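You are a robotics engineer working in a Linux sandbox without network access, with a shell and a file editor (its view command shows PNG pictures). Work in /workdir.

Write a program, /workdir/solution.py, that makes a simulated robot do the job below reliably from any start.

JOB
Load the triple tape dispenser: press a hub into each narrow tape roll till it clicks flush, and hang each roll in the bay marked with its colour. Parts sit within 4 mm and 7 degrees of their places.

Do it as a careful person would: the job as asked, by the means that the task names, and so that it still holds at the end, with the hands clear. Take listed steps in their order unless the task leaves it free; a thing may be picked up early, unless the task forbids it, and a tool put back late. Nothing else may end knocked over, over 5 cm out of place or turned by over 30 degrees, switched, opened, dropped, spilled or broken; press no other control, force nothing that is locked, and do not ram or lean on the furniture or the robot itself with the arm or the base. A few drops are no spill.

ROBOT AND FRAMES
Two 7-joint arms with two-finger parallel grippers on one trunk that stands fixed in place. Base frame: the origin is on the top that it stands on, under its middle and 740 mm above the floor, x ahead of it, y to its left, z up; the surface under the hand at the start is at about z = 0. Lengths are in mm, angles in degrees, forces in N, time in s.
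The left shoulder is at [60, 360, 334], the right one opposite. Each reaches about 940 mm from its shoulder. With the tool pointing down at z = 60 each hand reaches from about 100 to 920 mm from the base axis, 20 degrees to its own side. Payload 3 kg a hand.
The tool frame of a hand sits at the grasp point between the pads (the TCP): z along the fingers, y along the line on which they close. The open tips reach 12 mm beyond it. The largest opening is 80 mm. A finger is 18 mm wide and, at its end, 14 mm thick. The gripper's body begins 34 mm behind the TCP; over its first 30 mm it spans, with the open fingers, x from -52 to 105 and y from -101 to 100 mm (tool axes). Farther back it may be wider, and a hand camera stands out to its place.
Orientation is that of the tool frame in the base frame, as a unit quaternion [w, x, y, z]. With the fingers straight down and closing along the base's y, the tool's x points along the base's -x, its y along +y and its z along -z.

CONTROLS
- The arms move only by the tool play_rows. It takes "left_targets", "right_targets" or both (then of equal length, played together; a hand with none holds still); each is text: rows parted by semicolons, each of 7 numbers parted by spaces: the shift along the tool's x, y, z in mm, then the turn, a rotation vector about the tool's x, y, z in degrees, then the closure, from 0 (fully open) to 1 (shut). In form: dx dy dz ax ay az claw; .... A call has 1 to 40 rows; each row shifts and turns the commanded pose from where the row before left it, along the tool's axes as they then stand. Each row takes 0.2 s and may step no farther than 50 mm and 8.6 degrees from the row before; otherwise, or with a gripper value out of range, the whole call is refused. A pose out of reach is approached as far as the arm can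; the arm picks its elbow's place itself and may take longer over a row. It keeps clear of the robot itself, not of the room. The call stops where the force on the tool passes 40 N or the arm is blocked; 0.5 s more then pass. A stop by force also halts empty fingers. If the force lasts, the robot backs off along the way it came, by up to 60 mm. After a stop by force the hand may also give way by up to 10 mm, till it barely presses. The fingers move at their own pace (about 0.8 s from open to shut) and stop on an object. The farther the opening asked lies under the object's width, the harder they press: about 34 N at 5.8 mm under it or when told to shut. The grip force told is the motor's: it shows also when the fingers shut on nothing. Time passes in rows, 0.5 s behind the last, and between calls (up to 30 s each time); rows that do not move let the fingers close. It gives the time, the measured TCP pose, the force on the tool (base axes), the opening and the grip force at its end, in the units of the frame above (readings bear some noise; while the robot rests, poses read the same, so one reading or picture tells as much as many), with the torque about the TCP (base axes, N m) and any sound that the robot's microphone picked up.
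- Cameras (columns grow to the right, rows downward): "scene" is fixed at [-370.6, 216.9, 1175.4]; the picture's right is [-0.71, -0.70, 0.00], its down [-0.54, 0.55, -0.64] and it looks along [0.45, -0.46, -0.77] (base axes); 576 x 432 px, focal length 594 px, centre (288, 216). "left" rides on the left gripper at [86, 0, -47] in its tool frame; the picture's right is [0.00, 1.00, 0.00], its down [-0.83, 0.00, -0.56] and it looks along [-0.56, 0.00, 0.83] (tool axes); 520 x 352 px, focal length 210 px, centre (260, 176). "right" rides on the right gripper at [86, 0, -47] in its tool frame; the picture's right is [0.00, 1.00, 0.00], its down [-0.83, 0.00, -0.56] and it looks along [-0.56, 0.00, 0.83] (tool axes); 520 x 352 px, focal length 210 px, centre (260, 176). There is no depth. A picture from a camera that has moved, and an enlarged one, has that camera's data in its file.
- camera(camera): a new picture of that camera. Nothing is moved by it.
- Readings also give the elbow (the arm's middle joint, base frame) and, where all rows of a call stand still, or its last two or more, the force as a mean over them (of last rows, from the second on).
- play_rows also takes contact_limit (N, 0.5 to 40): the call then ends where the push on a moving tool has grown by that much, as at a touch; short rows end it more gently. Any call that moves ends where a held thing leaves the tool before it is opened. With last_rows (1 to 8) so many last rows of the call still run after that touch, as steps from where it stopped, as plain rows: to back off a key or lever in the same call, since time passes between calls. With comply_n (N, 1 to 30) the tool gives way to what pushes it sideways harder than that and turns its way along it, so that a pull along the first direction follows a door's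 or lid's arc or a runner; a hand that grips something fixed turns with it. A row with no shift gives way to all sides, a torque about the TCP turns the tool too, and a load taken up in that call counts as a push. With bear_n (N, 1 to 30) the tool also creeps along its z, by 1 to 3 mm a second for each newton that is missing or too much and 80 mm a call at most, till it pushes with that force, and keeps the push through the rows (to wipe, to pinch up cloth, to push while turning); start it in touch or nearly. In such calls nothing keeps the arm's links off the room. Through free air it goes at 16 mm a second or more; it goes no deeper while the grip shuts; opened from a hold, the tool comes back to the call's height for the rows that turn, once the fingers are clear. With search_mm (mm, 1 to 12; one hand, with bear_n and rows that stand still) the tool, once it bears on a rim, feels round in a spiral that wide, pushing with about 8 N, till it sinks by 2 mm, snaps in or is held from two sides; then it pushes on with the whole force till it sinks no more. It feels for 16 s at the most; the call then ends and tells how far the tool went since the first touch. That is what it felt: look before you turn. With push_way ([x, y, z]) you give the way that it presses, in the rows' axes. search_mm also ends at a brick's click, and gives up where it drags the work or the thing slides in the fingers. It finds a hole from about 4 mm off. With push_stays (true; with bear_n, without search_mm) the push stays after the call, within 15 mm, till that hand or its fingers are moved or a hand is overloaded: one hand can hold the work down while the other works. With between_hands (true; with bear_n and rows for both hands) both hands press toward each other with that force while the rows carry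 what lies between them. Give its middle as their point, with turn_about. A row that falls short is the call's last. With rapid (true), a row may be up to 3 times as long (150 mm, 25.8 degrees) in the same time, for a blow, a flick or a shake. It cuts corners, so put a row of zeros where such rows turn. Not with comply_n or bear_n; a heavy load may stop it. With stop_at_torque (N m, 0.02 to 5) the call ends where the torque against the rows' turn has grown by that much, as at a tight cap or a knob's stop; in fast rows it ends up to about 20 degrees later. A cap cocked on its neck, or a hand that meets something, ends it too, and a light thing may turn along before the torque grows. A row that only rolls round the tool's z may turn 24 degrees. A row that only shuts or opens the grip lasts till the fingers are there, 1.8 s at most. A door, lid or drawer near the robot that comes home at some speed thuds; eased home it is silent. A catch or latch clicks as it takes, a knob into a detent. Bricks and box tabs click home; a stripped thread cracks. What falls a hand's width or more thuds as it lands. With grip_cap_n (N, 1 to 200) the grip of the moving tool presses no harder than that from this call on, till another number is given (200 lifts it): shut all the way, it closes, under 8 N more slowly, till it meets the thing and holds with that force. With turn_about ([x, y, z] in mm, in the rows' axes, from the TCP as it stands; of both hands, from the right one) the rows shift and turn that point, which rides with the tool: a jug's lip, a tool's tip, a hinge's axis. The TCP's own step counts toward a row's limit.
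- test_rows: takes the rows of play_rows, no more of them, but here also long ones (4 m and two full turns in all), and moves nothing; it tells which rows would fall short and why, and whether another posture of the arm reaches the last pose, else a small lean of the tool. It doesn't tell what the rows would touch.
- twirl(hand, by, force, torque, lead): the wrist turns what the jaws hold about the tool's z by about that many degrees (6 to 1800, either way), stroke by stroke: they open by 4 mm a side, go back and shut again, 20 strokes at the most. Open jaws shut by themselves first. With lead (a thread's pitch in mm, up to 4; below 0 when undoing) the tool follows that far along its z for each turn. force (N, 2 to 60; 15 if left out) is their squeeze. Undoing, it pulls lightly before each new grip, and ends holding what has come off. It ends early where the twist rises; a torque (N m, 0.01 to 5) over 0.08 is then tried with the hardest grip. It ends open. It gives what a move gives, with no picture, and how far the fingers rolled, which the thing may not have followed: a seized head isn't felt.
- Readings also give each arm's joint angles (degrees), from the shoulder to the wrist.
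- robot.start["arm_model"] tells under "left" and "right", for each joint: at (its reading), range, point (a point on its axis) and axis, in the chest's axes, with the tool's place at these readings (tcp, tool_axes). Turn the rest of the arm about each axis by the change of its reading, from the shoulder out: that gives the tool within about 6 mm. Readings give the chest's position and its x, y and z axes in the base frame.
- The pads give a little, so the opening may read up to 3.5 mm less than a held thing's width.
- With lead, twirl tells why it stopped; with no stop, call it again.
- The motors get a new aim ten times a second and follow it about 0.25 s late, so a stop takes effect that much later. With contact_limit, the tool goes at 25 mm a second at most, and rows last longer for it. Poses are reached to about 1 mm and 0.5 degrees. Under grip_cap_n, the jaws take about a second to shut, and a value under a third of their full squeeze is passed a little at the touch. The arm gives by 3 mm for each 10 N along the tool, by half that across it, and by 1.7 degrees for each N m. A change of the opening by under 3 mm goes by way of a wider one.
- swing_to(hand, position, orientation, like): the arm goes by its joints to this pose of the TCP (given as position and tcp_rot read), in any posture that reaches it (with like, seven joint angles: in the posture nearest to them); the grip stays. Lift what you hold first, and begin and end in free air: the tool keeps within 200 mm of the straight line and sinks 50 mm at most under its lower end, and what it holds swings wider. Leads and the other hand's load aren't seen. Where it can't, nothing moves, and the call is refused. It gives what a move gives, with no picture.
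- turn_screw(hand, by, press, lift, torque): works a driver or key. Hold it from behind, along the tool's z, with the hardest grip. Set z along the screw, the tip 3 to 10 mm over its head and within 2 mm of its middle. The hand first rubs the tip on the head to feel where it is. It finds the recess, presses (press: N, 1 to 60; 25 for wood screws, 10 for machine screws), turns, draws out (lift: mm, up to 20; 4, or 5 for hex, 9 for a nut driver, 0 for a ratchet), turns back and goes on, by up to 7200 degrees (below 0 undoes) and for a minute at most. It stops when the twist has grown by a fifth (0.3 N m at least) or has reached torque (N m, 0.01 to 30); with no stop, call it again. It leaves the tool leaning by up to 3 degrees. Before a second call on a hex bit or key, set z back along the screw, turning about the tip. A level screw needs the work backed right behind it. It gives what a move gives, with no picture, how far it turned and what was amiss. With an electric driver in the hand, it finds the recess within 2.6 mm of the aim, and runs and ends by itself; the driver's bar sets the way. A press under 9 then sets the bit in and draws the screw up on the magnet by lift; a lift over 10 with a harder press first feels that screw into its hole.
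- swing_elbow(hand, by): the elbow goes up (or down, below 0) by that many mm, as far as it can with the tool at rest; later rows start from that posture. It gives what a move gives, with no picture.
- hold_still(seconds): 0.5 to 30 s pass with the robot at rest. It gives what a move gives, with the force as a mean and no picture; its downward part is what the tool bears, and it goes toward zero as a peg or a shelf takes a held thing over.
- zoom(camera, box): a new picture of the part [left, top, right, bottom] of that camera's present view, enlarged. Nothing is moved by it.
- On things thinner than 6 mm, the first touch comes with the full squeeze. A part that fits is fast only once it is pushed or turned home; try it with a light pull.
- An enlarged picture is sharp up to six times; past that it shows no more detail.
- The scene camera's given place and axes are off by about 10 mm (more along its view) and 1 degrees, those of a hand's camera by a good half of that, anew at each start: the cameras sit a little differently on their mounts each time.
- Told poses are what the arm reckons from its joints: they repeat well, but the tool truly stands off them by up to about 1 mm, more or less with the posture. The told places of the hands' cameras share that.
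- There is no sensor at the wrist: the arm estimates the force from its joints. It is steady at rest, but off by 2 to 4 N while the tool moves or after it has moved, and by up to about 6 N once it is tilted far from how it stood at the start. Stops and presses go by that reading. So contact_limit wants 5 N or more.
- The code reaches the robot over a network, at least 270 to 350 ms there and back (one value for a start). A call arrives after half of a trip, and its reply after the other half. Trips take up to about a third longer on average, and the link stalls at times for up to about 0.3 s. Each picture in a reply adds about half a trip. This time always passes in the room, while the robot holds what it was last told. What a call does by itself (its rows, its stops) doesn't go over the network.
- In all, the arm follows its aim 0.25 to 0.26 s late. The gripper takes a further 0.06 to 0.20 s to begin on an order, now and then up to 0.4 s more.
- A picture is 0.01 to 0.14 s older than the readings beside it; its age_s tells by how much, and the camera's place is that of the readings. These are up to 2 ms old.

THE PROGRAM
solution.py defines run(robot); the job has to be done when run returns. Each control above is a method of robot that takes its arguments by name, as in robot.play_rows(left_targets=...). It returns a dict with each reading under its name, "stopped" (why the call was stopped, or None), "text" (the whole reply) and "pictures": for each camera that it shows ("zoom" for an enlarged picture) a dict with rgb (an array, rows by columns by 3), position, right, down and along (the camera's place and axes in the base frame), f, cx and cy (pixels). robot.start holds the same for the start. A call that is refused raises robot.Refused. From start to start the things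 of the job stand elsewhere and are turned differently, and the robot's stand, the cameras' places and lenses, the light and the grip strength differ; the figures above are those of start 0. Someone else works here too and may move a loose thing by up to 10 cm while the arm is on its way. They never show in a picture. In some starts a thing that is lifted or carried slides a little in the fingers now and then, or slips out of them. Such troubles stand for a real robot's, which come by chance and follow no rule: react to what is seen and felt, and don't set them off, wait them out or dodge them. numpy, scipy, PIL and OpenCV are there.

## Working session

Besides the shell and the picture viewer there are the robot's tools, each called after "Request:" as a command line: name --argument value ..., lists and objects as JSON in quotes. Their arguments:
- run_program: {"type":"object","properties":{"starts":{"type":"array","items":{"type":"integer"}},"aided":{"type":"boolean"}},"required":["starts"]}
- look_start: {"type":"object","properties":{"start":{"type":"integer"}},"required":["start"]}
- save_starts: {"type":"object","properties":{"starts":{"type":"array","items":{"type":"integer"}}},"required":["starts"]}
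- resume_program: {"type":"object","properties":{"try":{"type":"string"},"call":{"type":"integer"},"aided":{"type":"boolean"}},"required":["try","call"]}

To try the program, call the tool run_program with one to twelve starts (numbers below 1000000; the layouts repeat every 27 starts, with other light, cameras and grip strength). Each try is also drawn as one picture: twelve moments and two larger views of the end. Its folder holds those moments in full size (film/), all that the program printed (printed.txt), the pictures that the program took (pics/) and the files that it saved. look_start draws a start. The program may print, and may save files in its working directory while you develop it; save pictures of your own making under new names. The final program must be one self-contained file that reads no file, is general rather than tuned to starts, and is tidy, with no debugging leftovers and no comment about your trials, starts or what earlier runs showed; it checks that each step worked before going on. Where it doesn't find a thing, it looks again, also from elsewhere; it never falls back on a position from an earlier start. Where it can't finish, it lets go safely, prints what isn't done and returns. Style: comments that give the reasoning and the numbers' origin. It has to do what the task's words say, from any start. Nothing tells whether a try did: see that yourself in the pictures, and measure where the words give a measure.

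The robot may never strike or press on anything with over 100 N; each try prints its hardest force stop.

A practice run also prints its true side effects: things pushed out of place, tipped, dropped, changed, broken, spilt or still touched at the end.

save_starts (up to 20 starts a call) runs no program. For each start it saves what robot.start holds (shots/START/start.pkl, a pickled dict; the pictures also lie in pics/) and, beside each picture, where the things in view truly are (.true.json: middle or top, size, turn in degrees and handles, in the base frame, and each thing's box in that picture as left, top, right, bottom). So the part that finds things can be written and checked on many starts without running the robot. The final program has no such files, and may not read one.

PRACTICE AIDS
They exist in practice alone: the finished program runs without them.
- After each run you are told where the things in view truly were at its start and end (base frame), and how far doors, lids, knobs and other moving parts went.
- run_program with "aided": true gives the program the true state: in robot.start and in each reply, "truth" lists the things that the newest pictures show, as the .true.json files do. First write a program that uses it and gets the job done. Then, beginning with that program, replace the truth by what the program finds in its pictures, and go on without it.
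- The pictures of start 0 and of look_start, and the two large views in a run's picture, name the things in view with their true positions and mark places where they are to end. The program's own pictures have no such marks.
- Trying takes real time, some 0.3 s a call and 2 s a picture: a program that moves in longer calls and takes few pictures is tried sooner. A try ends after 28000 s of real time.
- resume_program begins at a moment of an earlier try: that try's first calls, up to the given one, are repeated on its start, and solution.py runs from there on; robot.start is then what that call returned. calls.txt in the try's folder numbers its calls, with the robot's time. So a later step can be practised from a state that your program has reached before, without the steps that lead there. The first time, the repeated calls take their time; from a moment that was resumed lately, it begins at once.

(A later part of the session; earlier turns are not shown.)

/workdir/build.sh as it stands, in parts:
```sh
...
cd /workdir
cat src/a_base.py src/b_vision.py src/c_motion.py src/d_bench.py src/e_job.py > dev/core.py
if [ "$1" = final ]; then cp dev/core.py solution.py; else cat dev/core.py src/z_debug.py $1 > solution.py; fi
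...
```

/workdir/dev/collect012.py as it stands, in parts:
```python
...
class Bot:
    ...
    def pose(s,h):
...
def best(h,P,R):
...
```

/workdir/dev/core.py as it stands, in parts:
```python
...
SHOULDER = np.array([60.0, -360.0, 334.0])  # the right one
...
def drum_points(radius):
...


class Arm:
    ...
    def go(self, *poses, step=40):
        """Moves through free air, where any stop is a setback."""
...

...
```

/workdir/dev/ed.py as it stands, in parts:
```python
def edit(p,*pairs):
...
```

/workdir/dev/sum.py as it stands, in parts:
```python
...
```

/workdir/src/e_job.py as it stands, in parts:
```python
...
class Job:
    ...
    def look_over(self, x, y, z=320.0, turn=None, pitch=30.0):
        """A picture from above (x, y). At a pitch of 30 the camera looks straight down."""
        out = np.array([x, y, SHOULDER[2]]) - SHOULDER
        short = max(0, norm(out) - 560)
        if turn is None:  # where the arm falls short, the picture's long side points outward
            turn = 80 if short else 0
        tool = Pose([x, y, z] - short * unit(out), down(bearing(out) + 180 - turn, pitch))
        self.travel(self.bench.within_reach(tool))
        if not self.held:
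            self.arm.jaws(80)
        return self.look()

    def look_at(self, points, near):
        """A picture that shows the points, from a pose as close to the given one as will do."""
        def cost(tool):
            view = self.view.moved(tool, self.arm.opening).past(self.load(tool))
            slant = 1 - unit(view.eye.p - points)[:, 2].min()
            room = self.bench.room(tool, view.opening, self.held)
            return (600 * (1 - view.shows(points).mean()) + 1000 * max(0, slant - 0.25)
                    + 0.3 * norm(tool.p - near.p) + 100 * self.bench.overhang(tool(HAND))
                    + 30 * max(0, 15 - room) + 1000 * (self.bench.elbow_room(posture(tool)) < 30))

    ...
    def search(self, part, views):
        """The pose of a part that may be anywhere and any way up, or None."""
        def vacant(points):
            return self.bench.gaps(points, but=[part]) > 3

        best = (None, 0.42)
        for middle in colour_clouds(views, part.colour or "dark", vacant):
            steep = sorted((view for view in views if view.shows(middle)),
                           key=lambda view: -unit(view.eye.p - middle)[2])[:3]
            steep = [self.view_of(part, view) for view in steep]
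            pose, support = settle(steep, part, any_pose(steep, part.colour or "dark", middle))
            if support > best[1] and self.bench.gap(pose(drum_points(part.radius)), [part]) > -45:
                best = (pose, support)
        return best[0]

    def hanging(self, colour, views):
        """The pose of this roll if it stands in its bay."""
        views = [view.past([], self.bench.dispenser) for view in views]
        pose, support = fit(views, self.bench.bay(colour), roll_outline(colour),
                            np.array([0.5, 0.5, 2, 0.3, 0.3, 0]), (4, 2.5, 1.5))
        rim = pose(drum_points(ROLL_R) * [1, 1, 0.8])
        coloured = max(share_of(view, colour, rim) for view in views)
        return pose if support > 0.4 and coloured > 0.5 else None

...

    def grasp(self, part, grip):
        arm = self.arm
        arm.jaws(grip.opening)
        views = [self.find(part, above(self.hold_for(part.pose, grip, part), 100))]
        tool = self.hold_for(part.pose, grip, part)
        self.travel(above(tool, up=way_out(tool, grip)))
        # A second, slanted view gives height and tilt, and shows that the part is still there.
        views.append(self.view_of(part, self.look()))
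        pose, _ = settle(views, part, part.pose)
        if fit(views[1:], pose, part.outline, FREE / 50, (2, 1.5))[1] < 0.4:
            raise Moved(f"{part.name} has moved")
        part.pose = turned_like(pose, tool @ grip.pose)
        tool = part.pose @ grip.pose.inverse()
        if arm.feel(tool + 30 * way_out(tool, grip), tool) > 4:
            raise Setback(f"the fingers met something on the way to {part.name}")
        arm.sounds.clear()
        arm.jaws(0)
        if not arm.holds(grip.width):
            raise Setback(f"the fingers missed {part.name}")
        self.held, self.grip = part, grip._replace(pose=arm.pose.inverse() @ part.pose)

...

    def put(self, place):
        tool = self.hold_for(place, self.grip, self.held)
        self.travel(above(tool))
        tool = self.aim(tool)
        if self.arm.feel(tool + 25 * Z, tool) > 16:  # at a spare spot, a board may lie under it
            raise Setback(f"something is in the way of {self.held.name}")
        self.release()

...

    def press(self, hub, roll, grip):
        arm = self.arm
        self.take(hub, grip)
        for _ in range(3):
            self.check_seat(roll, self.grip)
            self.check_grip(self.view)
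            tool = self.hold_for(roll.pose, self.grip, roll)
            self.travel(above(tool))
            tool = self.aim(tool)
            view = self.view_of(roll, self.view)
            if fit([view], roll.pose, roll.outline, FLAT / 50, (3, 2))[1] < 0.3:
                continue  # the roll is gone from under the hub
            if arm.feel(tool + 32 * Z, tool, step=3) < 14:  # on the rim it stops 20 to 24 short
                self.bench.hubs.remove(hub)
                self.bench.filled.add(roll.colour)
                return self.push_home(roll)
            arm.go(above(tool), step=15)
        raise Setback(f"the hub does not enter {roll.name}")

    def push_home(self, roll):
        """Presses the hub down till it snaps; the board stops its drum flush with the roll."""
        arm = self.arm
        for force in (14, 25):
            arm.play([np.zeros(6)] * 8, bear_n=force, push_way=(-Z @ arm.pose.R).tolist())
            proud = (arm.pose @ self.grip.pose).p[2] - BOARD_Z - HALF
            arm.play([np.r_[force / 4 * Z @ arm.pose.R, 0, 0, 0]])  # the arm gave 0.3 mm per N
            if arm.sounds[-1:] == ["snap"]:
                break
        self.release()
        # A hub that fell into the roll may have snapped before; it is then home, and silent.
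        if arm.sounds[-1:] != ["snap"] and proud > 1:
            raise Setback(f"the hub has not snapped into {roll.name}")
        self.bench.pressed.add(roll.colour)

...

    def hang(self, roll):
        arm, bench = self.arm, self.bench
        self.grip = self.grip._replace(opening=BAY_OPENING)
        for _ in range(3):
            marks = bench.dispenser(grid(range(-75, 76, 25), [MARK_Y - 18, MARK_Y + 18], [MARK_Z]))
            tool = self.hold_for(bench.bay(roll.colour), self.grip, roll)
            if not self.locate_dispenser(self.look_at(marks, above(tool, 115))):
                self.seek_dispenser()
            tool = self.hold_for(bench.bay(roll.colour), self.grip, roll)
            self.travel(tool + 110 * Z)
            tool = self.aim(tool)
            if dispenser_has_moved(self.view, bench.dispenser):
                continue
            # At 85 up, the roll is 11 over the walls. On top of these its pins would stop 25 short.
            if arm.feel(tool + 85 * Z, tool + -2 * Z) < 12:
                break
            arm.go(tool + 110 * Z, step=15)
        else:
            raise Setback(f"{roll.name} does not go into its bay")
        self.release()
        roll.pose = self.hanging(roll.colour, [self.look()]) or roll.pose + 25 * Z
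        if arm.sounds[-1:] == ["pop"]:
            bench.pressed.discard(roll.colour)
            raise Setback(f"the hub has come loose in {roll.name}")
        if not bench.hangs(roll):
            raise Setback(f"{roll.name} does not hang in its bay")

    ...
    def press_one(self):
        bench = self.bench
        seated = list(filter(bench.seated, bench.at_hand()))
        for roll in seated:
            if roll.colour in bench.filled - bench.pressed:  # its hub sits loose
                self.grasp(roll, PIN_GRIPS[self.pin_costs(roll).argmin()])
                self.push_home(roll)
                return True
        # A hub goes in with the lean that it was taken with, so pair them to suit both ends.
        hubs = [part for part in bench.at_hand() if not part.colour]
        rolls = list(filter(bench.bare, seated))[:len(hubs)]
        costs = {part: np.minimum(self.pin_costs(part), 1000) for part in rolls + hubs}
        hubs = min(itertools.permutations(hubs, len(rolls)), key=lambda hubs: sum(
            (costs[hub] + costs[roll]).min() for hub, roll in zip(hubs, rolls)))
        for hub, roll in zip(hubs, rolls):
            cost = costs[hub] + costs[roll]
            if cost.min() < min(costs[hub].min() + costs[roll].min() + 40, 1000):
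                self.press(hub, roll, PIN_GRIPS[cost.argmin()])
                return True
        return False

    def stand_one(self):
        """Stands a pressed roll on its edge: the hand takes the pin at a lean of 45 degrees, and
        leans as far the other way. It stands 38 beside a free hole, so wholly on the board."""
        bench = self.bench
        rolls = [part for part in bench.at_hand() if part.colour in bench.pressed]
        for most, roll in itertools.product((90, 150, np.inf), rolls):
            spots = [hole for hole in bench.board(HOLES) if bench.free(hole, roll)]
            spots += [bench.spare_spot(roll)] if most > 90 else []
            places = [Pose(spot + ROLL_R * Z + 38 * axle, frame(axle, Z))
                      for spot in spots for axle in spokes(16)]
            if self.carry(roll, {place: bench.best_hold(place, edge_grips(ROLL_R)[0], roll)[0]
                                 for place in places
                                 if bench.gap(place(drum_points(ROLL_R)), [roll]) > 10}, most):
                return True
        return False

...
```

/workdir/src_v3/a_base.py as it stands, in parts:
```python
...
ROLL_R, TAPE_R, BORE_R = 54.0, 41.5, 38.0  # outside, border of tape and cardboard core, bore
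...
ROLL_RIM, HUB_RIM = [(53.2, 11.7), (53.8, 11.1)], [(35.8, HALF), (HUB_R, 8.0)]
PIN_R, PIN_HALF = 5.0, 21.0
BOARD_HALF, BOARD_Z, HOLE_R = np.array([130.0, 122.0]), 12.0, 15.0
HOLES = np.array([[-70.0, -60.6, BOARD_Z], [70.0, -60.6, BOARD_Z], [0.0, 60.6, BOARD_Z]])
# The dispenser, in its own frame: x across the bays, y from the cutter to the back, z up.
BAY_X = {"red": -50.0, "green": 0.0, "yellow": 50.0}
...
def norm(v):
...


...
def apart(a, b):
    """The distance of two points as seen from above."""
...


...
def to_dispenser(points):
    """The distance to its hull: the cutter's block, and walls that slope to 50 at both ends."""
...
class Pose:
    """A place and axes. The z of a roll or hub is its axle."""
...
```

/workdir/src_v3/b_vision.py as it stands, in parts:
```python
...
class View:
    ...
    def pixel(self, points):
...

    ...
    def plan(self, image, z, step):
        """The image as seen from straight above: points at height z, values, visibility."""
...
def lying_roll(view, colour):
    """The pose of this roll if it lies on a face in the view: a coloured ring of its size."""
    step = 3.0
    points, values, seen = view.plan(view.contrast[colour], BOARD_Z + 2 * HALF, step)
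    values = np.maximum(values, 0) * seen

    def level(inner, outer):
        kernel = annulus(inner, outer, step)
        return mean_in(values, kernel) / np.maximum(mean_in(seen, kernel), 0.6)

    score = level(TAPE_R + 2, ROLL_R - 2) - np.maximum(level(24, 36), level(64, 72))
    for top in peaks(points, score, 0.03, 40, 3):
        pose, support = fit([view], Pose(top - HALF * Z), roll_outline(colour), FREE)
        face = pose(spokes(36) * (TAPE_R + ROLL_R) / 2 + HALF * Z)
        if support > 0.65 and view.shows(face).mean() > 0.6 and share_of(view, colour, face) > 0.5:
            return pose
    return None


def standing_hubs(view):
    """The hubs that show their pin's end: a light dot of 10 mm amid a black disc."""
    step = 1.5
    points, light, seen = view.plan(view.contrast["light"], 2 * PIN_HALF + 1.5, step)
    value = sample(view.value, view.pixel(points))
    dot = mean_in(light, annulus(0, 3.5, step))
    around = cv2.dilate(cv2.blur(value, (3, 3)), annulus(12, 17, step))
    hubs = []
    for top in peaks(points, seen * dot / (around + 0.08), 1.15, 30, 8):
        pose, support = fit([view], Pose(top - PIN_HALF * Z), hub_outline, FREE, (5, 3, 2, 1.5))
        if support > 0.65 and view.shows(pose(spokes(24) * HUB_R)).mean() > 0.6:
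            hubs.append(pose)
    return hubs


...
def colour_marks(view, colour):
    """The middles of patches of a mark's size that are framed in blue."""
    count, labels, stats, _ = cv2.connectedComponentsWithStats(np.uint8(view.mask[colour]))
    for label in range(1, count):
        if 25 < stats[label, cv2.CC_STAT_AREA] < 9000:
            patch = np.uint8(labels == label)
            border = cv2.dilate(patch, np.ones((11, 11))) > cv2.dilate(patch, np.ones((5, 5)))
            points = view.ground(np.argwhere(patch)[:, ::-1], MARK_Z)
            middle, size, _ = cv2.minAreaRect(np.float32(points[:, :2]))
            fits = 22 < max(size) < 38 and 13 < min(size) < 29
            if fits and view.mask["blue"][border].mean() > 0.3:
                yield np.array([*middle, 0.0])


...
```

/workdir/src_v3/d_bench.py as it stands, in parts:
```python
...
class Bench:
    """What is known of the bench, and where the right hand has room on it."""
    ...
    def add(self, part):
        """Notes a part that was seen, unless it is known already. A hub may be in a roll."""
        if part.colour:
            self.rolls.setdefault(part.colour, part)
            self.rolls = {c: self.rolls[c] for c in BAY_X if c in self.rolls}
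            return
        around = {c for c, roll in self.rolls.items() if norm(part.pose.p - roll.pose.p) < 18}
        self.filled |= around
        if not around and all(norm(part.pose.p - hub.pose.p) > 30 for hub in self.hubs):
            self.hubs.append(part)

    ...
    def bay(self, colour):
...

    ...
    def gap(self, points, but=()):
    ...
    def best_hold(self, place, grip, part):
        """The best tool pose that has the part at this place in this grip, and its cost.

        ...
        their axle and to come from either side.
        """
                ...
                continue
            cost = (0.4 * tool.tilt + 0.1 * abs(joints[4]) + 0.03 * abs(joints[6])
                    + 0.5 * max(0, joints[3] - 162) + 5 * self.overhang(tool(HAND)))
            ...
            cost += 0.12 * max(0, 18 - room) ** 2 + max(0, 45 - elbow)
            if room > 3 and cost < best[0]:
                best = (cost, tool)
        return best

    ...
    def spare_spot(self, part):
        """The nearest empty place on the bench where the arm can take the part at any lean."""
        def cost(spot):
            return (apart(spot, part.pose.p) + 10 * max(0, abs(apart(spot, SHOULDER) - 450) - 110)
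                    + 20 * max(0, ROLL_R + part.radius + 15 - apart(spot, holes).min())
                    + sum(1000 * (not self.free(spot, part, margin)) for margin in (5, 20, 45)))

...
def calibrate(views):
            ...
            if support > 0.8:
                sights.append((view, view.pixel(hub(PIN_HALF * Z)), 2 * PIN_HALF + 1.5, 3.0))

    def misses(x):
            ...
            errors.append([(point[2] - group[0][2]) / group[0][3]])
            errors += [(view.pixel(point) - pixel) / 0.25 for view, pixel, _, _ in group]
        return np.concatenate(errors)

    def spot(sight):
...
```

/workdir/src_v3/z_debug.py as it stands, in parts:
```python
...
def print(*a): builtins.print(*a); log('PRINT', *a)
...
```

```bash
cd /workdir/dev && python - <<'E'
from ed import *
edit('e_job.py',
('''        return pose if support > 0.4 and coloured > 0.5 else None''',
'''        # An empty bay's walls give edges too, so the colour has to be there as well.
        return pose if support > 0.45 and coloured > 0.5 else None'''),
('''        def cost(tool):
            view = self.view.moved''','''        def cost(tool):  # reach, room and a steep, full view weigh far more than a detour
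            view = self.view.moved'''),
('''        short = max(0, norm(out) - 560)
''','''        short = max(0, norm(out) - 560)  # this far the arm reaches at that height and pitch
'''),
('''            if support > best[1] and self.bench.gap(pose(drum_points(part.radius)), [part]) > -45:
''','''            # A roll in a bay reaches 40 into the dispenser's hull; anything deeper is no part.
            if support > best[1] and self.bench.gap(pose(drum_points(part.radius)), [part]) > -45:
'''),
('''    def grasp(self, part, grip):
''','''    def grasp(self, part, grip):
        """Shuts the fingers on a part, after two looks at it from close by."""
'''),
('''    def put(self, place):
''','''    def put(self, place):
        """Lowers the held part at this place till it touches, and lets go."""
'''),
('''    def press(self, hub, roll, grip):
''','''    def press(self, hub, roll, grip):
        """Brings the hub to the roll. Its chamfer finds the bore from 2 off."""
'''),
('''        for force in (14, 25):
''','''        for force in (14, 25):  # gently first, and well under the 40 N at which the arm stops
'''),
('''    def hang(self, roll):
''','''    def hang(self, roll):
        """Lowers the held roll into its bay till its pins lie on the bottom of the slots."""
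'''),
('''        for most, roll in itertools.product((90, 150, np.inf), rolls):
''','''        # The roll that is easiest to get at goes first, as that makes room for the others.
        for most, roll in itertools.product((90, 150, np.inf), rolls):
'''),
('''            cost = costs[hub] + costs[roll]
            if cost''','''            # If no lean suits both well, the hub is first moved to a spare spot instead.
            cost = costs[hub] + costs[roll]
            if cost'''))
edit('d_bench.py',
('''        def cost(spot):
            return (apart(spot, part.pose.p) + 10 * max(0, abs(apart(spot, SHOULDER) - 450) - 110)
                    + 20 * max(0, ROLL_R + part.radius + 15 - apart(spot, holes).min())
''','''        def cost(spot):  # in easy reach, off the holes, and with room for the gripper's body
            return (apart(spot, part.pose.p) + 10 * max(0, abs(apart(spot, SHOULDER) - 450) - 110)
                    + 20 * max(0, ROLL_R + part.radius + 15 - apart(spot, holes).min())
                    + 3 * max(0, 110 - self.gap(spot[None] + 90 * Z, [part]))
'''),
('''            cost = (0.4 * tool.tilt''','''            # Costs favour an upright hand, a straight wrist and an elbow short of its stop.
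            cost = (0.4 * tool.tilt'''),
('''            if room > 3 and cost < best[0]:
''','''            if room > 3 and cost < best[0]:  # parts and poses are good to about 1 mm each
'''),
('''        around = {c for c, roll''','''        # Two hubs' middles lie 33 or more apart, and a hub that is not in a roll 24 from that.
        around = {c for c, roll'''),
('''            errors += [(view.pixel(point) - pixel) / 0.25 for view, pixel, _, _ in group]
''','''            # A fitted outline gives its middle to about a quarter of a pixel.
            errors += [(view.pixel(point) - pixel) / 0.25 for view, pixel, _, _ in group]
'''))
edit('b_vision.py',
('''    score = level(TAPE_R''','''    # The ring has to stand out from the bore inside it and from the bench around it.
    score = level(TAPE_R'''),
('''    step = 1.5
    points, light, seen = view.plan(view.contrast["light"], 2 * PIN_HALF + 1.5, step)
''','''    step = 1.5
    points, light, seen = view.plan(view.contrast["light"], PIN_TOP, step)
'''),
('''            fits = 22 < max(size) < 38 and 13 < min(size) < 29
''','''            fits = 22 < max(size) < 38 and 13 < min(size) < 29  # a mark is 31 by 21
'''))
edit('d_bench.py',('''hub(PIN_HALF * Z)), 2 * PIN_HALF + 1.5, 3.0))''','''hub(PIN_HALF * Z)), PIN_TOP, 3.0))'''))
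edit('a_base.py',('''PIN_R, PIN_HALF = 5.0, 21.0
''','''PIN_R, PIN_HALF = 5.0, 21.0
PIN_TOP = 43.5                             # between 42 on the bench and 45 in a board's hole
'''))
E
cd /workdir; ./build.sh; awk 'length>100' dev/core.py; python - <<'E'
import sys;sys.path.insert(0,'dev')
from core import *
b=Bench();b.dispenser=Pose()
for c in BAY_X: print(to_dispenser(b.bay(c)(drum_points(ROLL_R))).min())
E
bash dev/plans.sh
```

```text
1700 solution.py
-40.0
-59.2
-40.0
0 19s sw11 dev5 gap20@3w elbow99 lim3 ph30
1 18s sw10 dev7 gap20@7w elbow99 lim0 ph0
2 18s sw9 dev6 gap10@10w elbow34 lim0 ph20
3 20s sw9 dev6 gap8@11w elbow19 lim2 ph0
4 19s sw10 dev6 gap18@9w elbow99 lim3 ph0
5 17s sw6 dev6 gap19@4w elbow19 lim0 ph30
6 16s sw9 dev5 gap11@3 elbow35 lim0 ph30
7 18s sw8 dev6 gap16@11w elbow99 lim0 ph0
8 20s sw6 dev6 gap17@7w elbow18 lim4 ph0 sr45(39,36)
9 20s sw13 dev7 gap16@8w elbow99 lim0 ph10
10 20s sw6 dev6 gap15@7w elbow99 lim5 ph0
11 19s sw9 dev7 gap19@3s elbow99 lim1 ph0
12 18s sw13 dev8 gap23@1w elbow99 lim0 ph20
13 20s sw15 dev7 gap18@5w elbow65 lim1 ph0 Ah33
14 20s sw12 dev7 gap20@3w elbow91 lim0 ph0 sr45(43,30)
15 19s sw10 dev6 gap14@8w elbow99 lim0 ph10
16 20s sw12 dev6 gap20@8w elbow99 lim0 ph0
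17 21s sw11 dev6 gap16@9w elbow99 lim0 ph0
18 22s sw7 dev6 gap14@5w elbow22 lim0 ph0
19 20s sw5 dev6 gap18@7 elbow3 lim0 ph20
20 20s sw9 dev6 gap22@1w elbow16 lim0 ph30
21 21s sw13 dev5 gap19@3 elbow99 lim0 ph20
22 20s sw15 dev6 gap20@7w elbow99 lim3 ph10
23 19s sw7 dev7 gap21@11w elbow99 lim10 ph0
24 19s sw9 dev6 gap22@10w elbow99 lim6 ph0
25 20s sw13 dev6 gap10@10w elbow19 lim0 ph30
26 20s sw7 dev6 gap12@11w elbow27 lim6 ph0
```

```bash
cd /workdir/dev && python - <<'E'
from ed import *
edit('e_job.py',
('''            # A roll in a bay reaches 40 into the dispenser's hull; anything deeper is no part.
            if support > best[1] and self.bench.gap(pose(drum_points(part.radius)), [part]) > -45:
''','''            # A part in a bay sinks little more than its radius into the dispenser's hull.
            depth = -self.bench.gap(pose(drum_points(part.radius)), [part])
            if support > best[1] and depth < 1.25 * part.radius:
'''))
edit('d_bench.py',('# Two hubs\' middles lie 33 or more apart, and a hub that is not in a roll 24 from that.','# Stacked parts have their middles 24 or more apart, so a nearer hub is in the roll.'))
E
cd /workdir; ./build.sh; grep -c "practice" solution.py; grep -n "truth" dev/core.py
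```

```text
1701 solution.py
0
```

Request:
run_program --starts '[110,111,113,114,116,121,122,126,127,128,133,134]'

```text
start 110: the program ran to its end; ended at 445 s after 213 calls; force stops 0; side effects: none; picture: runs/023_start110/film.png
truly, at the start (base frame, mm): triple tape dispenser middle [268.0, 19.0, 46.0], turned -87.0 degrees; narrow red tape roll middle [465.0, -282.0, 24.0], turned 6.0 degrees; narrow green tape roll middle [330.0, -408.0, 20.0], turned -56.0 degrees; narrow yellow tape roll middle [288.0, -182.0, 24.0], turned -162.0 degrees; tape hub middle [257.0, 318.0, 24.0], turned 78.0 degrees; tape hub middle [337.0, 245.0, 24.0], turned 78.0 degrees; tape hub middle [234.0, 212.0, 24.0], turned 78.0 degrees; tape loading leaflet middle [614.0, 30.0, 133.0], turned -90.0 degrees; hub board middle [292.0, 255.0, 6.0], turned -102.0 degrees; tape roll board middle [357.0, -243.0, 6.0], turned -82.0 degrees; steel roller middle [300.0, 413.0, 23.0], turned 90.0 degrees; steel roller middle [300.0, 475.0, 23.0], turned 90.0 degrees; roller board middle [300.0, 475.0, 7.0], turned -90.0 degrees
truly, at the end (base frame, mm): triple tape dispenser middle [268.0, 19.0, 46.0], turned -87.0 degrees; narrow red tape roll middle [301.0, 72.0, 70.0], turned 3.0 degrees; narrow green tape roll middle [303.0, 21.0, 70.0], turned 4.0 degrees; narrow yellow tape roll middle [306.0, -30.0, 70.0], turned 4.0 degrees; tape hub middle [301.0, 72.0, 70.0], turned 3.0 degrees; tape hub middle [303.0, 21.0, 70.0], turned -176.0 degrees; tape hub middle [306.0, -30.0, 70.0], turned -176.0 degrees; tape loading leaflet middle [614.0, 30.0, 133.0], turned -90.0 degrees; hub board middle [292.0, 255.0, 6.0], turned -102.0 degrees; steel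 roller middle [300.0, 413.0, 23.0], turned 90.0 degrees

start 111: the program ran to its end; ended at 505 s after 240 calls; force stops 0; side effects: none; picture: runs/023_start111/film.png
truly, at the start (base frame, mm): triple tape dispenser middle [197.0, 30.0, 46.0], turned 96.0 degrees; narrow red tape roll middle [357.0, -179.0, 24.0], turned -110.0 degrees; narrow green tape roll middle [289.0, -386.0, 22.0], turned -101.0 degrees; narrow yellow tape roll middle [144.0, -208.0, 20.0], turned 151.0 degrees; tape hub middle [151.0, 250.0, 21.0], turned 176.0 degrees; tape hub middle [351.0, 267.0, 24.0], turned 87.0 degrees; tape hub middle [255.0, 217.0, 24.0], turned 87.0 degrees; tape loading leaflet middle [563.0, 107.0, 133.0], turned -90.0 degrees; hub board middle [304.0, 269.0, 6.0], turned -93.0 degrees; steel roller middle [300.0, 413.0, 23.0], turned 90.0 degrees; steel roller middle [300.0, 475.0, 23.0], turned 90.0 degrees; roller board middle [300.0, 475.0, 7.0], turned -90.0 degrees; rubber roller middle [300.0, 537.0, 23.0], turned 90.0 degrees
truly, at the end (base frame, mm): triple tape dispenser middle [197.0, 30.0, 46.0], turned 96.0 degrees; narrow red tape roll middle [168.0, -25.0, 70.0], turned 6.0 degrees; narrow green tape roll middle [162.0, 25.0, 70.0], turned 6.0 degrees; narrow yellow tape roll middle [158.0, 76.0, 70.0], turned 6.0 degrees; tape hub middle [162.0, 25.0, 70.0], turned 6.0 degrees; tape hub middle [168.0, -25.0, 70.0], turned 6.0 degrees; tape hub middle [158.0, 76.0, 70.0], turned -174.0 degrees; tape loading leaflet middle [563.0, 107.0, 133.0], turned -90.0 degrees; hub board middle [304.0, 269.0, 6.0], turned -93.0 degrees; tape roll board middle [294.0, -245.0, 6.0], turned -87.0 degrees
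Setback: the red roll has moved
Setback: the red roll has moved

start 113: the program ran to its end; ended at 479 s after 234 calls; force stops 0; side effects: none; picture: runs/023_start113/film.png
truly, at the start (base frame, mm): triple tape dispenser middle [355.0, 28.0, 46.0], turned -96.0 degrees; narrow red tape roll middle [426.0, -324.0, 24.0], turned 5.0 degrees; narrow green tape roll middle [250.0, -377.0, 20.0], turned 43.0 degrees; narrow yellow tape roll middle [268.0, -149.0, 24.0], turned -178.0 degrees; tape hub middle [257.0, 323.0, 24.0], turned 76.0 degrees; tape hub middle [335.0, 248.0, 24.0], turned 76.0 degrees; tape hub middle [231.0, 218.0, 24.0], turned 76.0 degrees; tape loading leaflet middle [598.0, -30.0, 133.0], turned -88.0 degrees; hub board middle [289.0, 259.0, 6.0], turned -104.0 degrees; steel roller middle [300.0, 413.0, 23.0], turned 90.0 degrees; steel roller middle [300.0, 475.0, 23.0], turned 90.0 degrees; roller board middle [300.0, 475.0, 7.0], turned -90.0 degrees; rubber roller middle [300.0, 537.0, 23.0], turned 90.0 degrees
truly, at the end (base frame, mm): triple tape dispenser middle [355.0, 28.0, 46.0], turned -96.0 degrees; narrow red tape roll middle [395.0, 74.0, 70.0], turned -6.0 degrees; narrow green tape roll middle [390.0, 25.0, 70.0], turned -5.0 degrees; narrow yellow tape roll middle [386.0, -26.0, 70.0], turned -6.0 degrees; tape hub middle [386.0, -26.0, 70.0], turned 174.0 degrees; tape hub middle [390.0, 25.0, 70.0], turned 175.0 degrees; tape hub middle [395.0, 74.0, 70.0], turned -6.0 degrees; tape loading leaflet middle [598.0, -30.0, 133.0], turned -88.0 degrees; hub board middle [289.0, 259.0, 6.0], turned -104.0 degrees; steel roller middle [300.0, 413.0, 23.0], turned 90.0 degrees
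Setback: the right hand did not get there (stopped in row 8 (right hand): the held thing left the tool; the commanded pose is now the measured one)

start 114: the program ran to its end; ended at 795 s after 323 calls; force stops 7, the hardest at 62 N; side effects: none; picture: runs/023_start114/film.png
truly, at the start (base frame, mm): triple tape dispenser middle [309.0, 30.0, 46.0], turned -81.0 degrees; narrow red tape roll middle [408.0, -264.0, 24.0], turned -69.0 degrees; narrow green tape roll middle [279.0, -375.0, 24.0], turned 122.0 degrees; narrow yellow tape roll middle [205.0, -224.0, 24.0], turned -143.0 degrees; tape hub middle [251.0, 328.0, 24.0], turned 86.0 degrees; tape hub middle [341.0, 267.0, 24.0], turned 86.0 degrees; tape hub middle [243.0, 220.0, 24.0], turned 86.0 degrees; tape loading leaflet middle [591.0, 57.0, 133.0], turned -85.0 degrees; hub board middle [294.0, 271.0, 6.0], turned -94.0 degrees; steel roller middle [300.0, 413.0, 23.0], turned 90.0 degrees; steel roller middle [300.0, 475.0, 23.0], turned 90.0 degrees; tape roll board middle [291.0, -259.0, 6.0], turned -63.0 degrees
truly, at the end (base frame, mm): triple tape dispenser middle [309.0, 30.0, 46.0], turned -81.0 degrees; narrow red tape roll middle [336.0, 85.0, 70.0], turned 9.0 degrees; narrow green tape roll middle [670.0, -240.0, 21.0], turned 166.0 degrees; narrow yellow tape roll middle [351.0, -14.0, 70.0], turned 8.0 degrees; tape hub middle [336.0, 85.0, 70.0], turned -171.0 degrees; tape hub middle [351.0, -14.0, 70.0], turned -172.0 degrees; tape hub middle [670.0, -240.0, 21.0], turned -85.0 degrees; tape loading leaflet middle [602.0, 30.0, 133.0], turned -84.0 degrees; tape roll board middle [291.0, -259.0, 6.0], turned -63.0 degrees
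Setback: the right hand did not get there (stopped in row 1 (right hand): the held thing left the tool; the commanded pose is now the measured one)
Setback: the right hand did not get there (stopped in row 14 (right hand): the held thing left the tool; the commanded pose is now the measured one)
Setback: the right hand did not get there (stopped in row 17 (right hand): the force on the tool passed its limit at 40 N (the readings are from after the stop); the commanded pose is now the measured one)
Setback: the right hand did not get there (stopped in row 17 (right hand): the force on the tool passed its limit at 40 N (the readings are from after the stop); the commanded pose is now the measured one)
Setback: the right hand did not get there (stopped in row 17 (right hand): the force on the tool passed its limit at 40 N (the readings are from after the stop); the commanded pose is now the measured one)
Setback: the green roll has moved
Setback: the right hand did not get there (stopped in row 15 (right hand): the force on the tool passed its limit at 40 N (the readings are from after the stop); the commanded pose is now the measured one)
Setback: the right hand did not get there (stopped in row 17 (right hand): the force on the tool passed its limit at 62 N (the readings are from after the stop); the commanded pose is now the measured one)
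Setback: the right hand did not get there (stopped in row 24 (right hand): the force on the tool passed its limit at 40 N (the readings are from after the stop); the commanded pose is now the measured one)
Setback: the right hand did not get there (stopped in row 3 (right hand): the force on the tool passed its limit at 40 N (the readings are from after the stop); the commanded pose is now the measured one)
Not done: no roll hangs in these bays: green

start 116: the program ran to its end; ended at 419 s after 217 calls; force stops 0; side effects: none; picture: runs/023_start116/film.png
truly, at the start (base frame, mm): triple tape dispenser middle [333.0, 42.0, 46.0], turned 90.0 degrees; narrow red tape roll middle [415.0, -176.0, 24.0], turned 44.0 degrees; narrow green tape roll middle [239.0, -316.0, 21.0], turned -3.0 degrees; narrow yellow tape roll middle [237.0, -140.0, 22.0], turned 143.0 degrees; tape hub middle [276.0, 306.0, 24.0], turned 94.0 degrees; tape hub middle [374.0, 259.0, 24.0], turned 94.0 degrees; tape hub middle [284.0, 198.0, 24.0], turned 94.0 degrees; tape loading leaflet middle [613.0, -68.0, 133.0], turned -89.0 degrees; tape roll board middle [372.0, -212.0, 6.0], turned -90.0 degrees; hub board middle [327.0, 256.0, 6.0], turned -86.0 degrees
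truly, at the end (base frame, mm): triple tape dispenser middle [333.0, 42.0, 46.0], turned 90.0 degrees; narrow red tape roll middle [298.0, -8.0, 70.0], turned 0.0 degrees; narrow green tape roll middle [298.0, 43.0, 70.0], turned 0.0 degrees; narrow yellow tape roll middle [297.0, 92.0, 70.0], turned 0.0 degrees; tape hub middle [298.0, -8.0, 70.0], turned 0.0 degrees; tape hub middle [297.0, 92.0, 70.0], turned -180.0 degrees; tape hub middle [298.0, 43.0, 70.0], turned 180.0 degrees; hub board middle [327.0, 256.0, 6.0], turned -86.0 degrees; tape loading leaflet middle [613.0, -68.0, 133.0], turned -89.0 degrees; steel roller middle [300.0, 413.0, 23.0], turned 90.0 degrees; tape roll board middle [372.0, -212.0, 6.0], turned -90.0 degrees

start 121: the program ran to its end; ended at 495 s after 240 calls; force stops 0; side effects: none; picture: runs/023_start121/film.png
truly, at the start (base frame, mm): triple tape dispenser middle [288.0, -188.0, 46.0], turned -91.0 degrees; narrow red tape roll middle [425.0, -544.0, 24.0], turned 94.0 degrees; narrow green tape roll middle [246.0, -587.0, 22.0], turned 80.0 degrees; narrow yellow tape roll middle [240.0, -428.0, 24.0], turned -89.0 degrees; tape hub middle [265.0, 82.0, 24.0], turned 93.0 degrees; tape hub middle [96.0, -170.0, 21.0], turned 97.0 degrees; tape hub middle [270.0, -25.0, 24.0], turned 93.0 degrees; tape loading leaflet middle [599.0, -174.0, 133.0], turned -93.0 degrees; tape roll board middle [325.0, -456.0, 6.0], turned -98.0 degrees; hub board middle [314.0, 31.0, 6.0], turned -87.0 degrees
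truly, at the end (base frame, mm): triple tape dispenser middle [288.0, -188.0, 46.0], turned -91.0 degrees; narrow red tape roll middle [323.0, -138.0, 70.0], turned 179.0 degrees; narrow green tape roll middle [323.0, -188.0, 70.0], turned 179.0 degrees; narrow yellow tape roll middle [322.0, -240.0, 70.0], turned -1.0 degrees; tape hub middle [323.0, -138.0, 70.0], turned 179.0 degrees; tape hub middle [322.0, -240.0, 70.0], turned 179.0 degrees; tape hub middle [323.0, -188.0, 70.0], turned 179.0 degrees; tape loading leaflet middle [599.0, -174.0, 133.0], turned -93.0 degrees; hub board middle [314.0, 31.0, 6.0], turned -87.0 degrees

start 122: the program ran to its end; ended at 474 s after 228 calls; force stops 0; side effects: none; picture: runs/023_start122/film.png
truly, at the start (base frame, mm): triple tape dispenser middle [304.0, -56.0, 46.0], turned -93.0 degrees; narrow red tape roll middle [372.0, -223.0, 24.0], turned 101.0 degrees; narrow green tape roll middle [258.0, -390.0, 24.0], turned -142.0 degrees; narrow yellow tape roll middle [219.0, -232.0, 21.0], turned -91.0 degrees; tape hub middle [298.0, 157.0, 24.0], turned 92.0 degrees; tape hub middle [206.0, 100.0, 24.0], turned 92.0 degrees; tape roll board middle [364.0, -316.0, 6.0], turned -85.0 degrees; tape loading leaflet middle [614.0, -70.0, 133.0], turned -90.0 degrees
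truly, at the end (base frame, mm): triple tape dispenser middle [304.0, -56.0, 46.0], turned -93.0 degrees; narrow red tape roll middle [341.0, -6.0, 70.0], turned -3.0 degrees; narrow green tape roll middle [339.0, -56.0, 70.0], turned -3.0 degrees; narrow yellow tape roll middle [337.0, -107.0, 70.0], turned -3.0 degrees; tape hub middle [341.0, -6.0, 70.0], turned -3.0 degrees; tape hub middle [339.0, -56.0, 70.0], turned 177.0 degrees; tape hub middle [337.0, -107.0, 70.0], turned 177.0 degrees; hub board middle [251.0, 155.0, 6.0], turned -88.0 degrees; tape loading leaflet middle [614.0, -70.0, 133.0], turned -90.0 degrees; steel roller middle [300.0, 313.0, 23.0], turned 90.0 degrees; tape roll board middle [364.0, -316.0, 6.0], turned -85.0 degrees

start 126: the program ran to its end; ended at 951 s after 429 calls; force stops 0; side effects: none; picture: runs/023_start126/film.png
truly, at the start (base frame, mm): triple tape dispenser middle [208.0, 34.0, 46.0], turned 94.0 degrees; narrow red tape roll middle [384.0, -231.0, 24.0], turned 84.0 degrees; narrow green tape roll middle [350.0, -405.0, 22.0], turned 5.0 degrees; narrow yellow tape roll middle [205.0, -195.0, 23.0], turned 47.0 degrees; tape hub middle [201.0, 313.0, 24.0], turned 98.0 degrees; tape hub middle [419.0, 70.0, 21.0], turned 70.0 degrees; tape hub middle [216.0, 206.0, 24.0], turned 98.0 degrees; tape loading leaflet middle [615.0, 28.0, 133.0], turned -90.0 degrees; roller board middle [300.0, 475.0, 7.0], turned -90.0 degrees; thumb nut middle [450.0, 645.0, 8.0], turned 90.0 degrees; tape roll board middle [327.0, -263.0, 6.0], turned -95.0 degrees; hub board middle [255.0, 266.0, 6.0], turned -82.0 degrees; thumb nut middle [450.0, 720.0, 8.0], turned 90.0 degrees; roller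 track leaflet middle [614.0, 780.0, 133.0], turned -90.0 degrees
truly, at the end (base frame, mm): triple tape dispenser middle [208.0, 34.0, 46.0], turned 94.0 degrees; narrow red tape roll middle [175.0, -18.0, 70.0], turned -176.0 degrees; narrow green tape roll middle [172.0, 32.0, 70.0], turned -176.0 degrees; narrow yellow tape roll middle [169.0, 81.0, 70.0], turned -176.0 degrees; tape hub middle [169.0, 81.0, 70.0], turned -176.0 degrees; tape hub middle [175.0, -18.0, 70.0], turned -176.0 degrees; tape hub middle [172.0, 32.0, 70.0], turned 4.0 degrees; tape loading leaflet middle [616.0, 29.0, 133.0], turned -90.0 degrees; hub board middle [255.0, 266.0, 6.0], turned -82.0 degrees; steel roller middle [300.0, 413.0, 23.0], turned 90.0 degrees
Setback: the right hand did not get there (stopped in row 1 (right hand): the held thing left the tool; the commanded pose is now the measured one)
Setback: the red roll has moved
Setback: the red roll does not lie over a hole
Setback: the right hand did not get there (stopped in row 20 (right hand): the held thing left the tool; the commanded pose is now the measured one)
Setback: the right hand did not get there (None)
Setback: the right hand did not get there (None)

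start 127: the program ran to its end; ended at 409 s after 196 calls; force stops 0; side effects: none; picture: runs/023_start127/film.png
truly, at the start (base frame, mm): triple tape dispenser middle [345.0, 78.0, 46.0], turned 89.0 degrees; narrow red tape roll middle [431.0, -201.0, 24.0], turned -5.0 degrees; narrow green tape roll middle [184.0, -243.0, 21.0], turned 43.0 degrees; narrow yellow tape roll middle [271.0, -87.0, 24.0], turned -171.0 degrees; tape hub middle [288.0, 332.0, 24.0], turned 95.0 degrees; tape hub middle [387.0, 287.0, 24.0], turned 95.0 degrees; tape hub middle [298.0, 225.0, 24.0], turned 95.0 degrees; tape loading leaflet middle [609.0, 94.0, 133.0], turned -94.0 degrees; steel roller middle [300.0, 463.0, 23.0], turned 90.0 degrees; steel roller middle [300.0, 525.0, 23.0], turned 90.0 degrees; roller board middle [300.0, 525.0, 7.0], turned -90.0 degrees; rubber roller middle [300.0, 587.0, 23.0], turned 90.0 degrees; hub board middle [340.0, 283.0, 6.0], turned -85.0 degrees; tape roll board middle [331.0, -158.0, 6.0], turned -91.0 degrees; thumb nut middle [450.0, 695.0, 8.0], turned 90.0 degrees
truly, at the end (base frame, mm): triple tape dispenser middle [345.0, 78.0, 46.0], turned 89.0 degrees; narrow red tape roll middle [309.0, 29.0, 70.0], turned -1.0 degrees; narrow green tape roll middle [311.0, 79.0, 70.0], turned 179.0 degrees; narrow yellow tape roll middle [311.0, 128.0, 70.0], turned -1.0 degrees; tape hub middle [311.0, 128.0, 70.0], turned 179.0 degrees; tape hub middle [309.0, 29.0, 70.0], turned -1.0 degrees; tape hub middle [311.0, 79.0, 70.0], turned -1.0 degrees; hub board middle [340.0, 283.0, 6.0], turned -85.0 degrees; tape loading leaflet middle [609.0, 94.0, 133.0], turned -94.0 degrees; tape roll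 board middle [331.0, -158.0, 6.0], turned -91.0 degrees; steel roller middle [300.0, 463.0, 23.0], turned 90.0 degrees

start 128: the program ran to its end; ended at 447 s after 201 calls; force stops 0; side effects: none; picture: runs/023_start128/film.png
truly, at the start (base frame, mm): triple tape dispenser middle [328.0, 49.0, 46.0], turned -89.0 degrees; narrow red tape roll middle [365.0, -188.0, 24.0], turned 98.0 degrees; narrow green tape roll middle [247.0, -367.0, 20.0], turned -41.0 degrees; narrow yellow tape roll middle [149.0, -131.0, 21.0], turned -65.0 degrees; tape hub middle [308.0, 315.0, 24.0], turned 84.0 degrees; tape hub middle [396.0, 251.0, 24.0], turned 84.0 degrees; tape hub middle [296.0, 208.0, 24.0], turned 84.0 degrees; tape loading leaflet middle [593.0, 74.0, 133.0], turned -92.0 degrees; steel roller middle [300.0, 413.0, 23.0], turned 90.0 degrees; steel roller middle [300.0, 475.0, 23.0], turned 90.0 degrees; hub board middle [349.0, 256.0, 6.0], turned -96.0 degrees; roller board middle [300.0, 475.0, 7.0], turned -90.0 degrees; rubber roller middle [300.0, 537.0, 23.0], turned 90.0 degrees; thumb nut middle [450.0, 645.0, 8.0], turned 90.0 degrees
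truly, at the end (base frame, mm): triple tape dispenser middle [328.0, 49.0, 46.0], turned -89.0 degrees; narrow red tape roll middle [363.0, 99.0, 70.0], turned -180.0 degrees; narrow green tape roll middle [362.0, 51.0, 70.0], turned 0.0 degrees; narrow yellow tape roll middle [362.0, -1.0, 70.0], turned 0.0 degrees; tape hub middle [362.0, -1.0, 70.0], turned -180.0 degrees; tape hub middle [363.0, 99.0, 70.0], turned -180.0 degrees; tape hub middle [362.0, 51.0, 70.0], turned -180.0 degrees; tape loading leaflet middle [593.0, 74.0, 133.0], turned -92.0 degrees; hub board middle [349.0, 256.0, 6.0], turned -96.0 degrees; steel roller middle [300.0, 413.0, 23.0], turned 90.0 degrees; tape roll board middle [304.0, -197.0, 6.0], turned -82.0 degrees

start 133: the program ran to its end; ended at 446 s after 210 calls; force stops 0; side effects: none; picture: runs/023_start133/film.png
truly, at the start (base frame, mm): triple tape dispenser middle [318.0, 32.0, 46.0], turned -87.0 degrees; narrow red tape roll middle [403.0, -305.0, 24.0], turned -32.0 degrees; narrow green tape roll middle [220.0, -288.0, 24.0], turned -29.0 degrees; narrow yellow tape roll middle [298.0, -147.0, 24.0], turned 173.0 degrees; tape hub middle [249.0, 292.0, 24.0], turned 85.0 degrees; tape hub middle [338.0, 229.0, 24.0], turned 85.0 degrees; tape hub middle [239.0, 184.0, 24.0], turned 85.0 degrees; tape loading leaflet middle [615.0, 24.0, 133.0], turned -91.0 degrees; steel roller middle [300.0, 413.0, 23.0], turned 90.0 degrees; steel roller middle [300.0, 475.0, 23.0], turned 90.0 degrees; thumb nut middle [450.0, 645.0, 8.0], turned 90.0 degrees; rubber roller middle [300.0, 537.0, 23.0], turned 90.0 degrees; roller board middle [300.0, 475.0, 7.0], turned -90.0 degrees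; tape roll board middle [335.0, -232.0, 6.0], turned -107.0 degrees
truly, at the end (base frame, mm): triple tape dispenser middle [318.0, 32.0, 46.0], turned -87.0 degrees; narrow red tape roll middle [351.0, 83.0, 70.0], turned 3.0 degrees; narrow green tape roll middle [352.0, 34.0, 70.0], turned 3.0 degrees; narrow yellow tape roll middle [355.0, -17.0, 70.0], turned 2.0 degrees; tape hub middle [355.0, -17.0, 70.0], turned -178.0 degrees; tape hub middle [351.0, 83.0, 70.0], turned 3.0 degrees; tape hub middle [352.0, 34.0, 70.0], turned -177.0 degrees; hub board middle [291.0, 234.0, 6.0], turned -95.0 degrees; tape loading leaflet middle [615.0, 24.0, 133.0], turned -91.0 degrees; steel roller middle [300.0, 413.0, 23.0], turned 90.0 degrees

start 134: the program ran to its end; ended at 461 s after 219 calls; force stops 0; side effects: none; picture: runs/023_start134/film.png
truly, at the start (base frame, mm): triple tape dispenser middle [323.0, 33.0, 46.0], turned -90.0 degrees; narrow red tape roll middle [348.0, -341.0, 24.0], turned -13.0 degrees; narrow green tape roll middle [218.0, -303.0, 24.0], turned -4.0 degrees; narrow yellow tape roll middle [251.0, -147.0, 24.0], turned 173.0 degrees; tape hub middle [339.0, 297.0, 24.0], turned 87.0 degrees; tape hub middle [430.0, 239.0, 24.0], turned 87.0 degrees; tape hub middle [334.0, 189.0, 24.0], turned 87.0 degrees; hub board middle [383.0, 241.0, 6.0], turned -93.0 degrees; tape loading leaflet middle [604.0, 40.0, 133.0], turned -88.0 degrees; steel roller middle [300.0, 413.0, 23.0], turned 90.0 degrees; steel roller middle [300.0, 475.0, 23.0], turned 90.0 degrees; roller board middle [300.0, 475.0, 7.0], turned -90.0 degrees; rubber roller middle [300.0, 537.0, 23.0], turned 90.0 degrees; tape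 roll board middle [328.0, -252.0, 6.0], turned -99.0 degrees
truly, at the end (base frame, mm): triple tape dispenser middle [323.0, 33.0, 46.0], turned -90.0 degrees; narrow red tape roll middle [358.0, 82.0, 70.0], turned 0.0 degrees; narrow green tape roll middle [358.0, 33.0, 70.0], turned 0.0 degrees; narrow yellow tape roll middle [358.0, -17.0, 70.0], turned -180.0 degrees; tape hub middle [358.0, -17.0, 70.0], turned -180.0 degrees; tape hub middle [358.0, 82.0, 70.0], turned -180.0 degrees; tape hub middle [358.0, 33.0, 70.0], turned -180.0 degrees; hub board middle [383.0, 241.0, 6.0], turned -93.0 degrees; tape loading leaflet middle [604.0, 40.0, 133.0], turned -88.0 degrees; steel roller middle [300.0, 413.0, 23.0], turned 90.0 degrees
```

```bash
cd /workdir && python dev/sum.py 023 | cut -c1-230
```

```text
023_start110 2 SccpppchchchS elbow -419.9
023_start111 3 S!!cccpppchchchS elbow -439.0
     30 PRINT Setback: the red roll has moved
     36 PRINT Setback: the red roll has moved
023_start113 5 Sccpp!SppchchchS elbow -410.1
     81  81 go play r t180.3 cpu0.1 [358.1, 145.1, 162.6] F [1, 0, 4] op 0.0 q [57, 36, 2, 90, 1, 84, 4] ['heard: thud', 'stopped in row 8 (right hand): the held thing left the tool; the commanded pose is now the measu
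     81 PRINT Setback: the right hand did not get there (stopped in row 8 (right hand): the held thing left the tool; the commanded pose is now the measured one)
023_start114 6 Sccpppchch!Sc!Sch!S!S!S!!S!S!S! elbow -430.0
     168 PRINT Setback: the right hand did not get there (stopped in row 1 (right hand): the held thing left the tool; the commanded pose is now the measured one)
     188 PRINT Setback: the right hand did not get there (stopped in row 14 (right hand): the held thing left the tool; the commanded pose is now the measured one)
     234 PRINT Setback: the right hand did not get there (stopped in row 17 (right hand): the force on the tool passed its limit at 40 N (the readings are from after the stop); the commanded pose is now the measured one
     249 PRINT Setback: the right hand did not get there (stopped in row 17 (right hand): the force on the tool passed its limit at 40 N (the readings are from after the stop); the commanded pose is now the measured one
     262 PRINT Setback: the right hand did not get there (stopped in row 17 (right hand): the force on the tool passed its limit at 40 N (the readings are from after the stop); the commanded pose is now the measured one
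     276 PRINT Setback: the green roll has moved
     280 PRINT Setback: the right hand did not get there (stopped in row 15 (right hand): the force on the tool passed its limit at 40 N (the readings are from after the stop); the commanded pose is now the measured one
     293 PRINT Setback: the right hand did not get there (stopped in row 17 (right hand): the force on the tool passed its limit at 62 N (the readings are from after the stop); the commanded pose is now the measured one
     306 PRINT Setback: the right hand did not get there (stopped in row 24 (right hand): the force on the tool passed its limit at 40 N (the readings are from after the stop); the commanded pose is now the measured one
     321 PRINT Setback: the right hand did not get there (stopped in row 3 (right hand): the force on the tool passed its limit at 40 N (the readings are from after the stop); the commanded pose is now the measured one)
     323 PRINT Not done: no roll hangs in these bays: green
023_start116 8 ScccpppchchchS elbow -410.0
023_start121 13 ScccppcpchchchS elbow -492.1
023_start122 14 ScccpppchchchS elbow -425.0
023_start126 18 Sc!Scccp!cp!Spppchch!Schc!Sc!SchS elbow -436.1
     37 PRINT Setback: the right hand did not get there (stopped in row 1 (right hand): the held thing left the tool; the commanded pose is now the measured one)
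     94 PRINT Setback: the red roll has moved
     122 PRINT Setback: the red roll does not lie over a hole
     256  256 go play r t577.6 cpu0.2 [359.5, -122.2, 266.9] F [1, 1, 0] op 0.0 q [16, -26, 23, 153, 12, 51, -75] ['heard: thud', 'stopped in row 20 (right hand): the held thing left the tool; the commanded pose is now 
     256 PRINT Setback: the right hand did not get there (stopped in row 20 (right hand): the held thing left the tool; the commanded pose is now the measured one)
     315 REFUSED swing_to it found no way there; nothing moved
     317 REFUSED swing_to it found no way there; nothing moved
     319 PRINT Setback: the right hand did not get there (None)
     321 REFUSED swing_to it found no way there; nothing moved
     323 REFUSED swing_to it found no way there; nothing moved
     360 REFUSED swing_to it found no way there; nothing moved
     362 REFUSED swing_to it found no way there; nothing moved
     364 PRINT Setback: the right hand did not get there (None)
     366 REFUSED swing_to it found no way there; nothing moved
     368 REFUSED swing_to it found no way there; nothing moved
023_start127 19 SccpppchchchS elbow -391.9
023_start128 20 SccpppchchchS elbow -409.9
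023_start133 25 SccpppchchchS elbow -413.1
023_start134 26 ScccpppchchchS elbow -415.1
```

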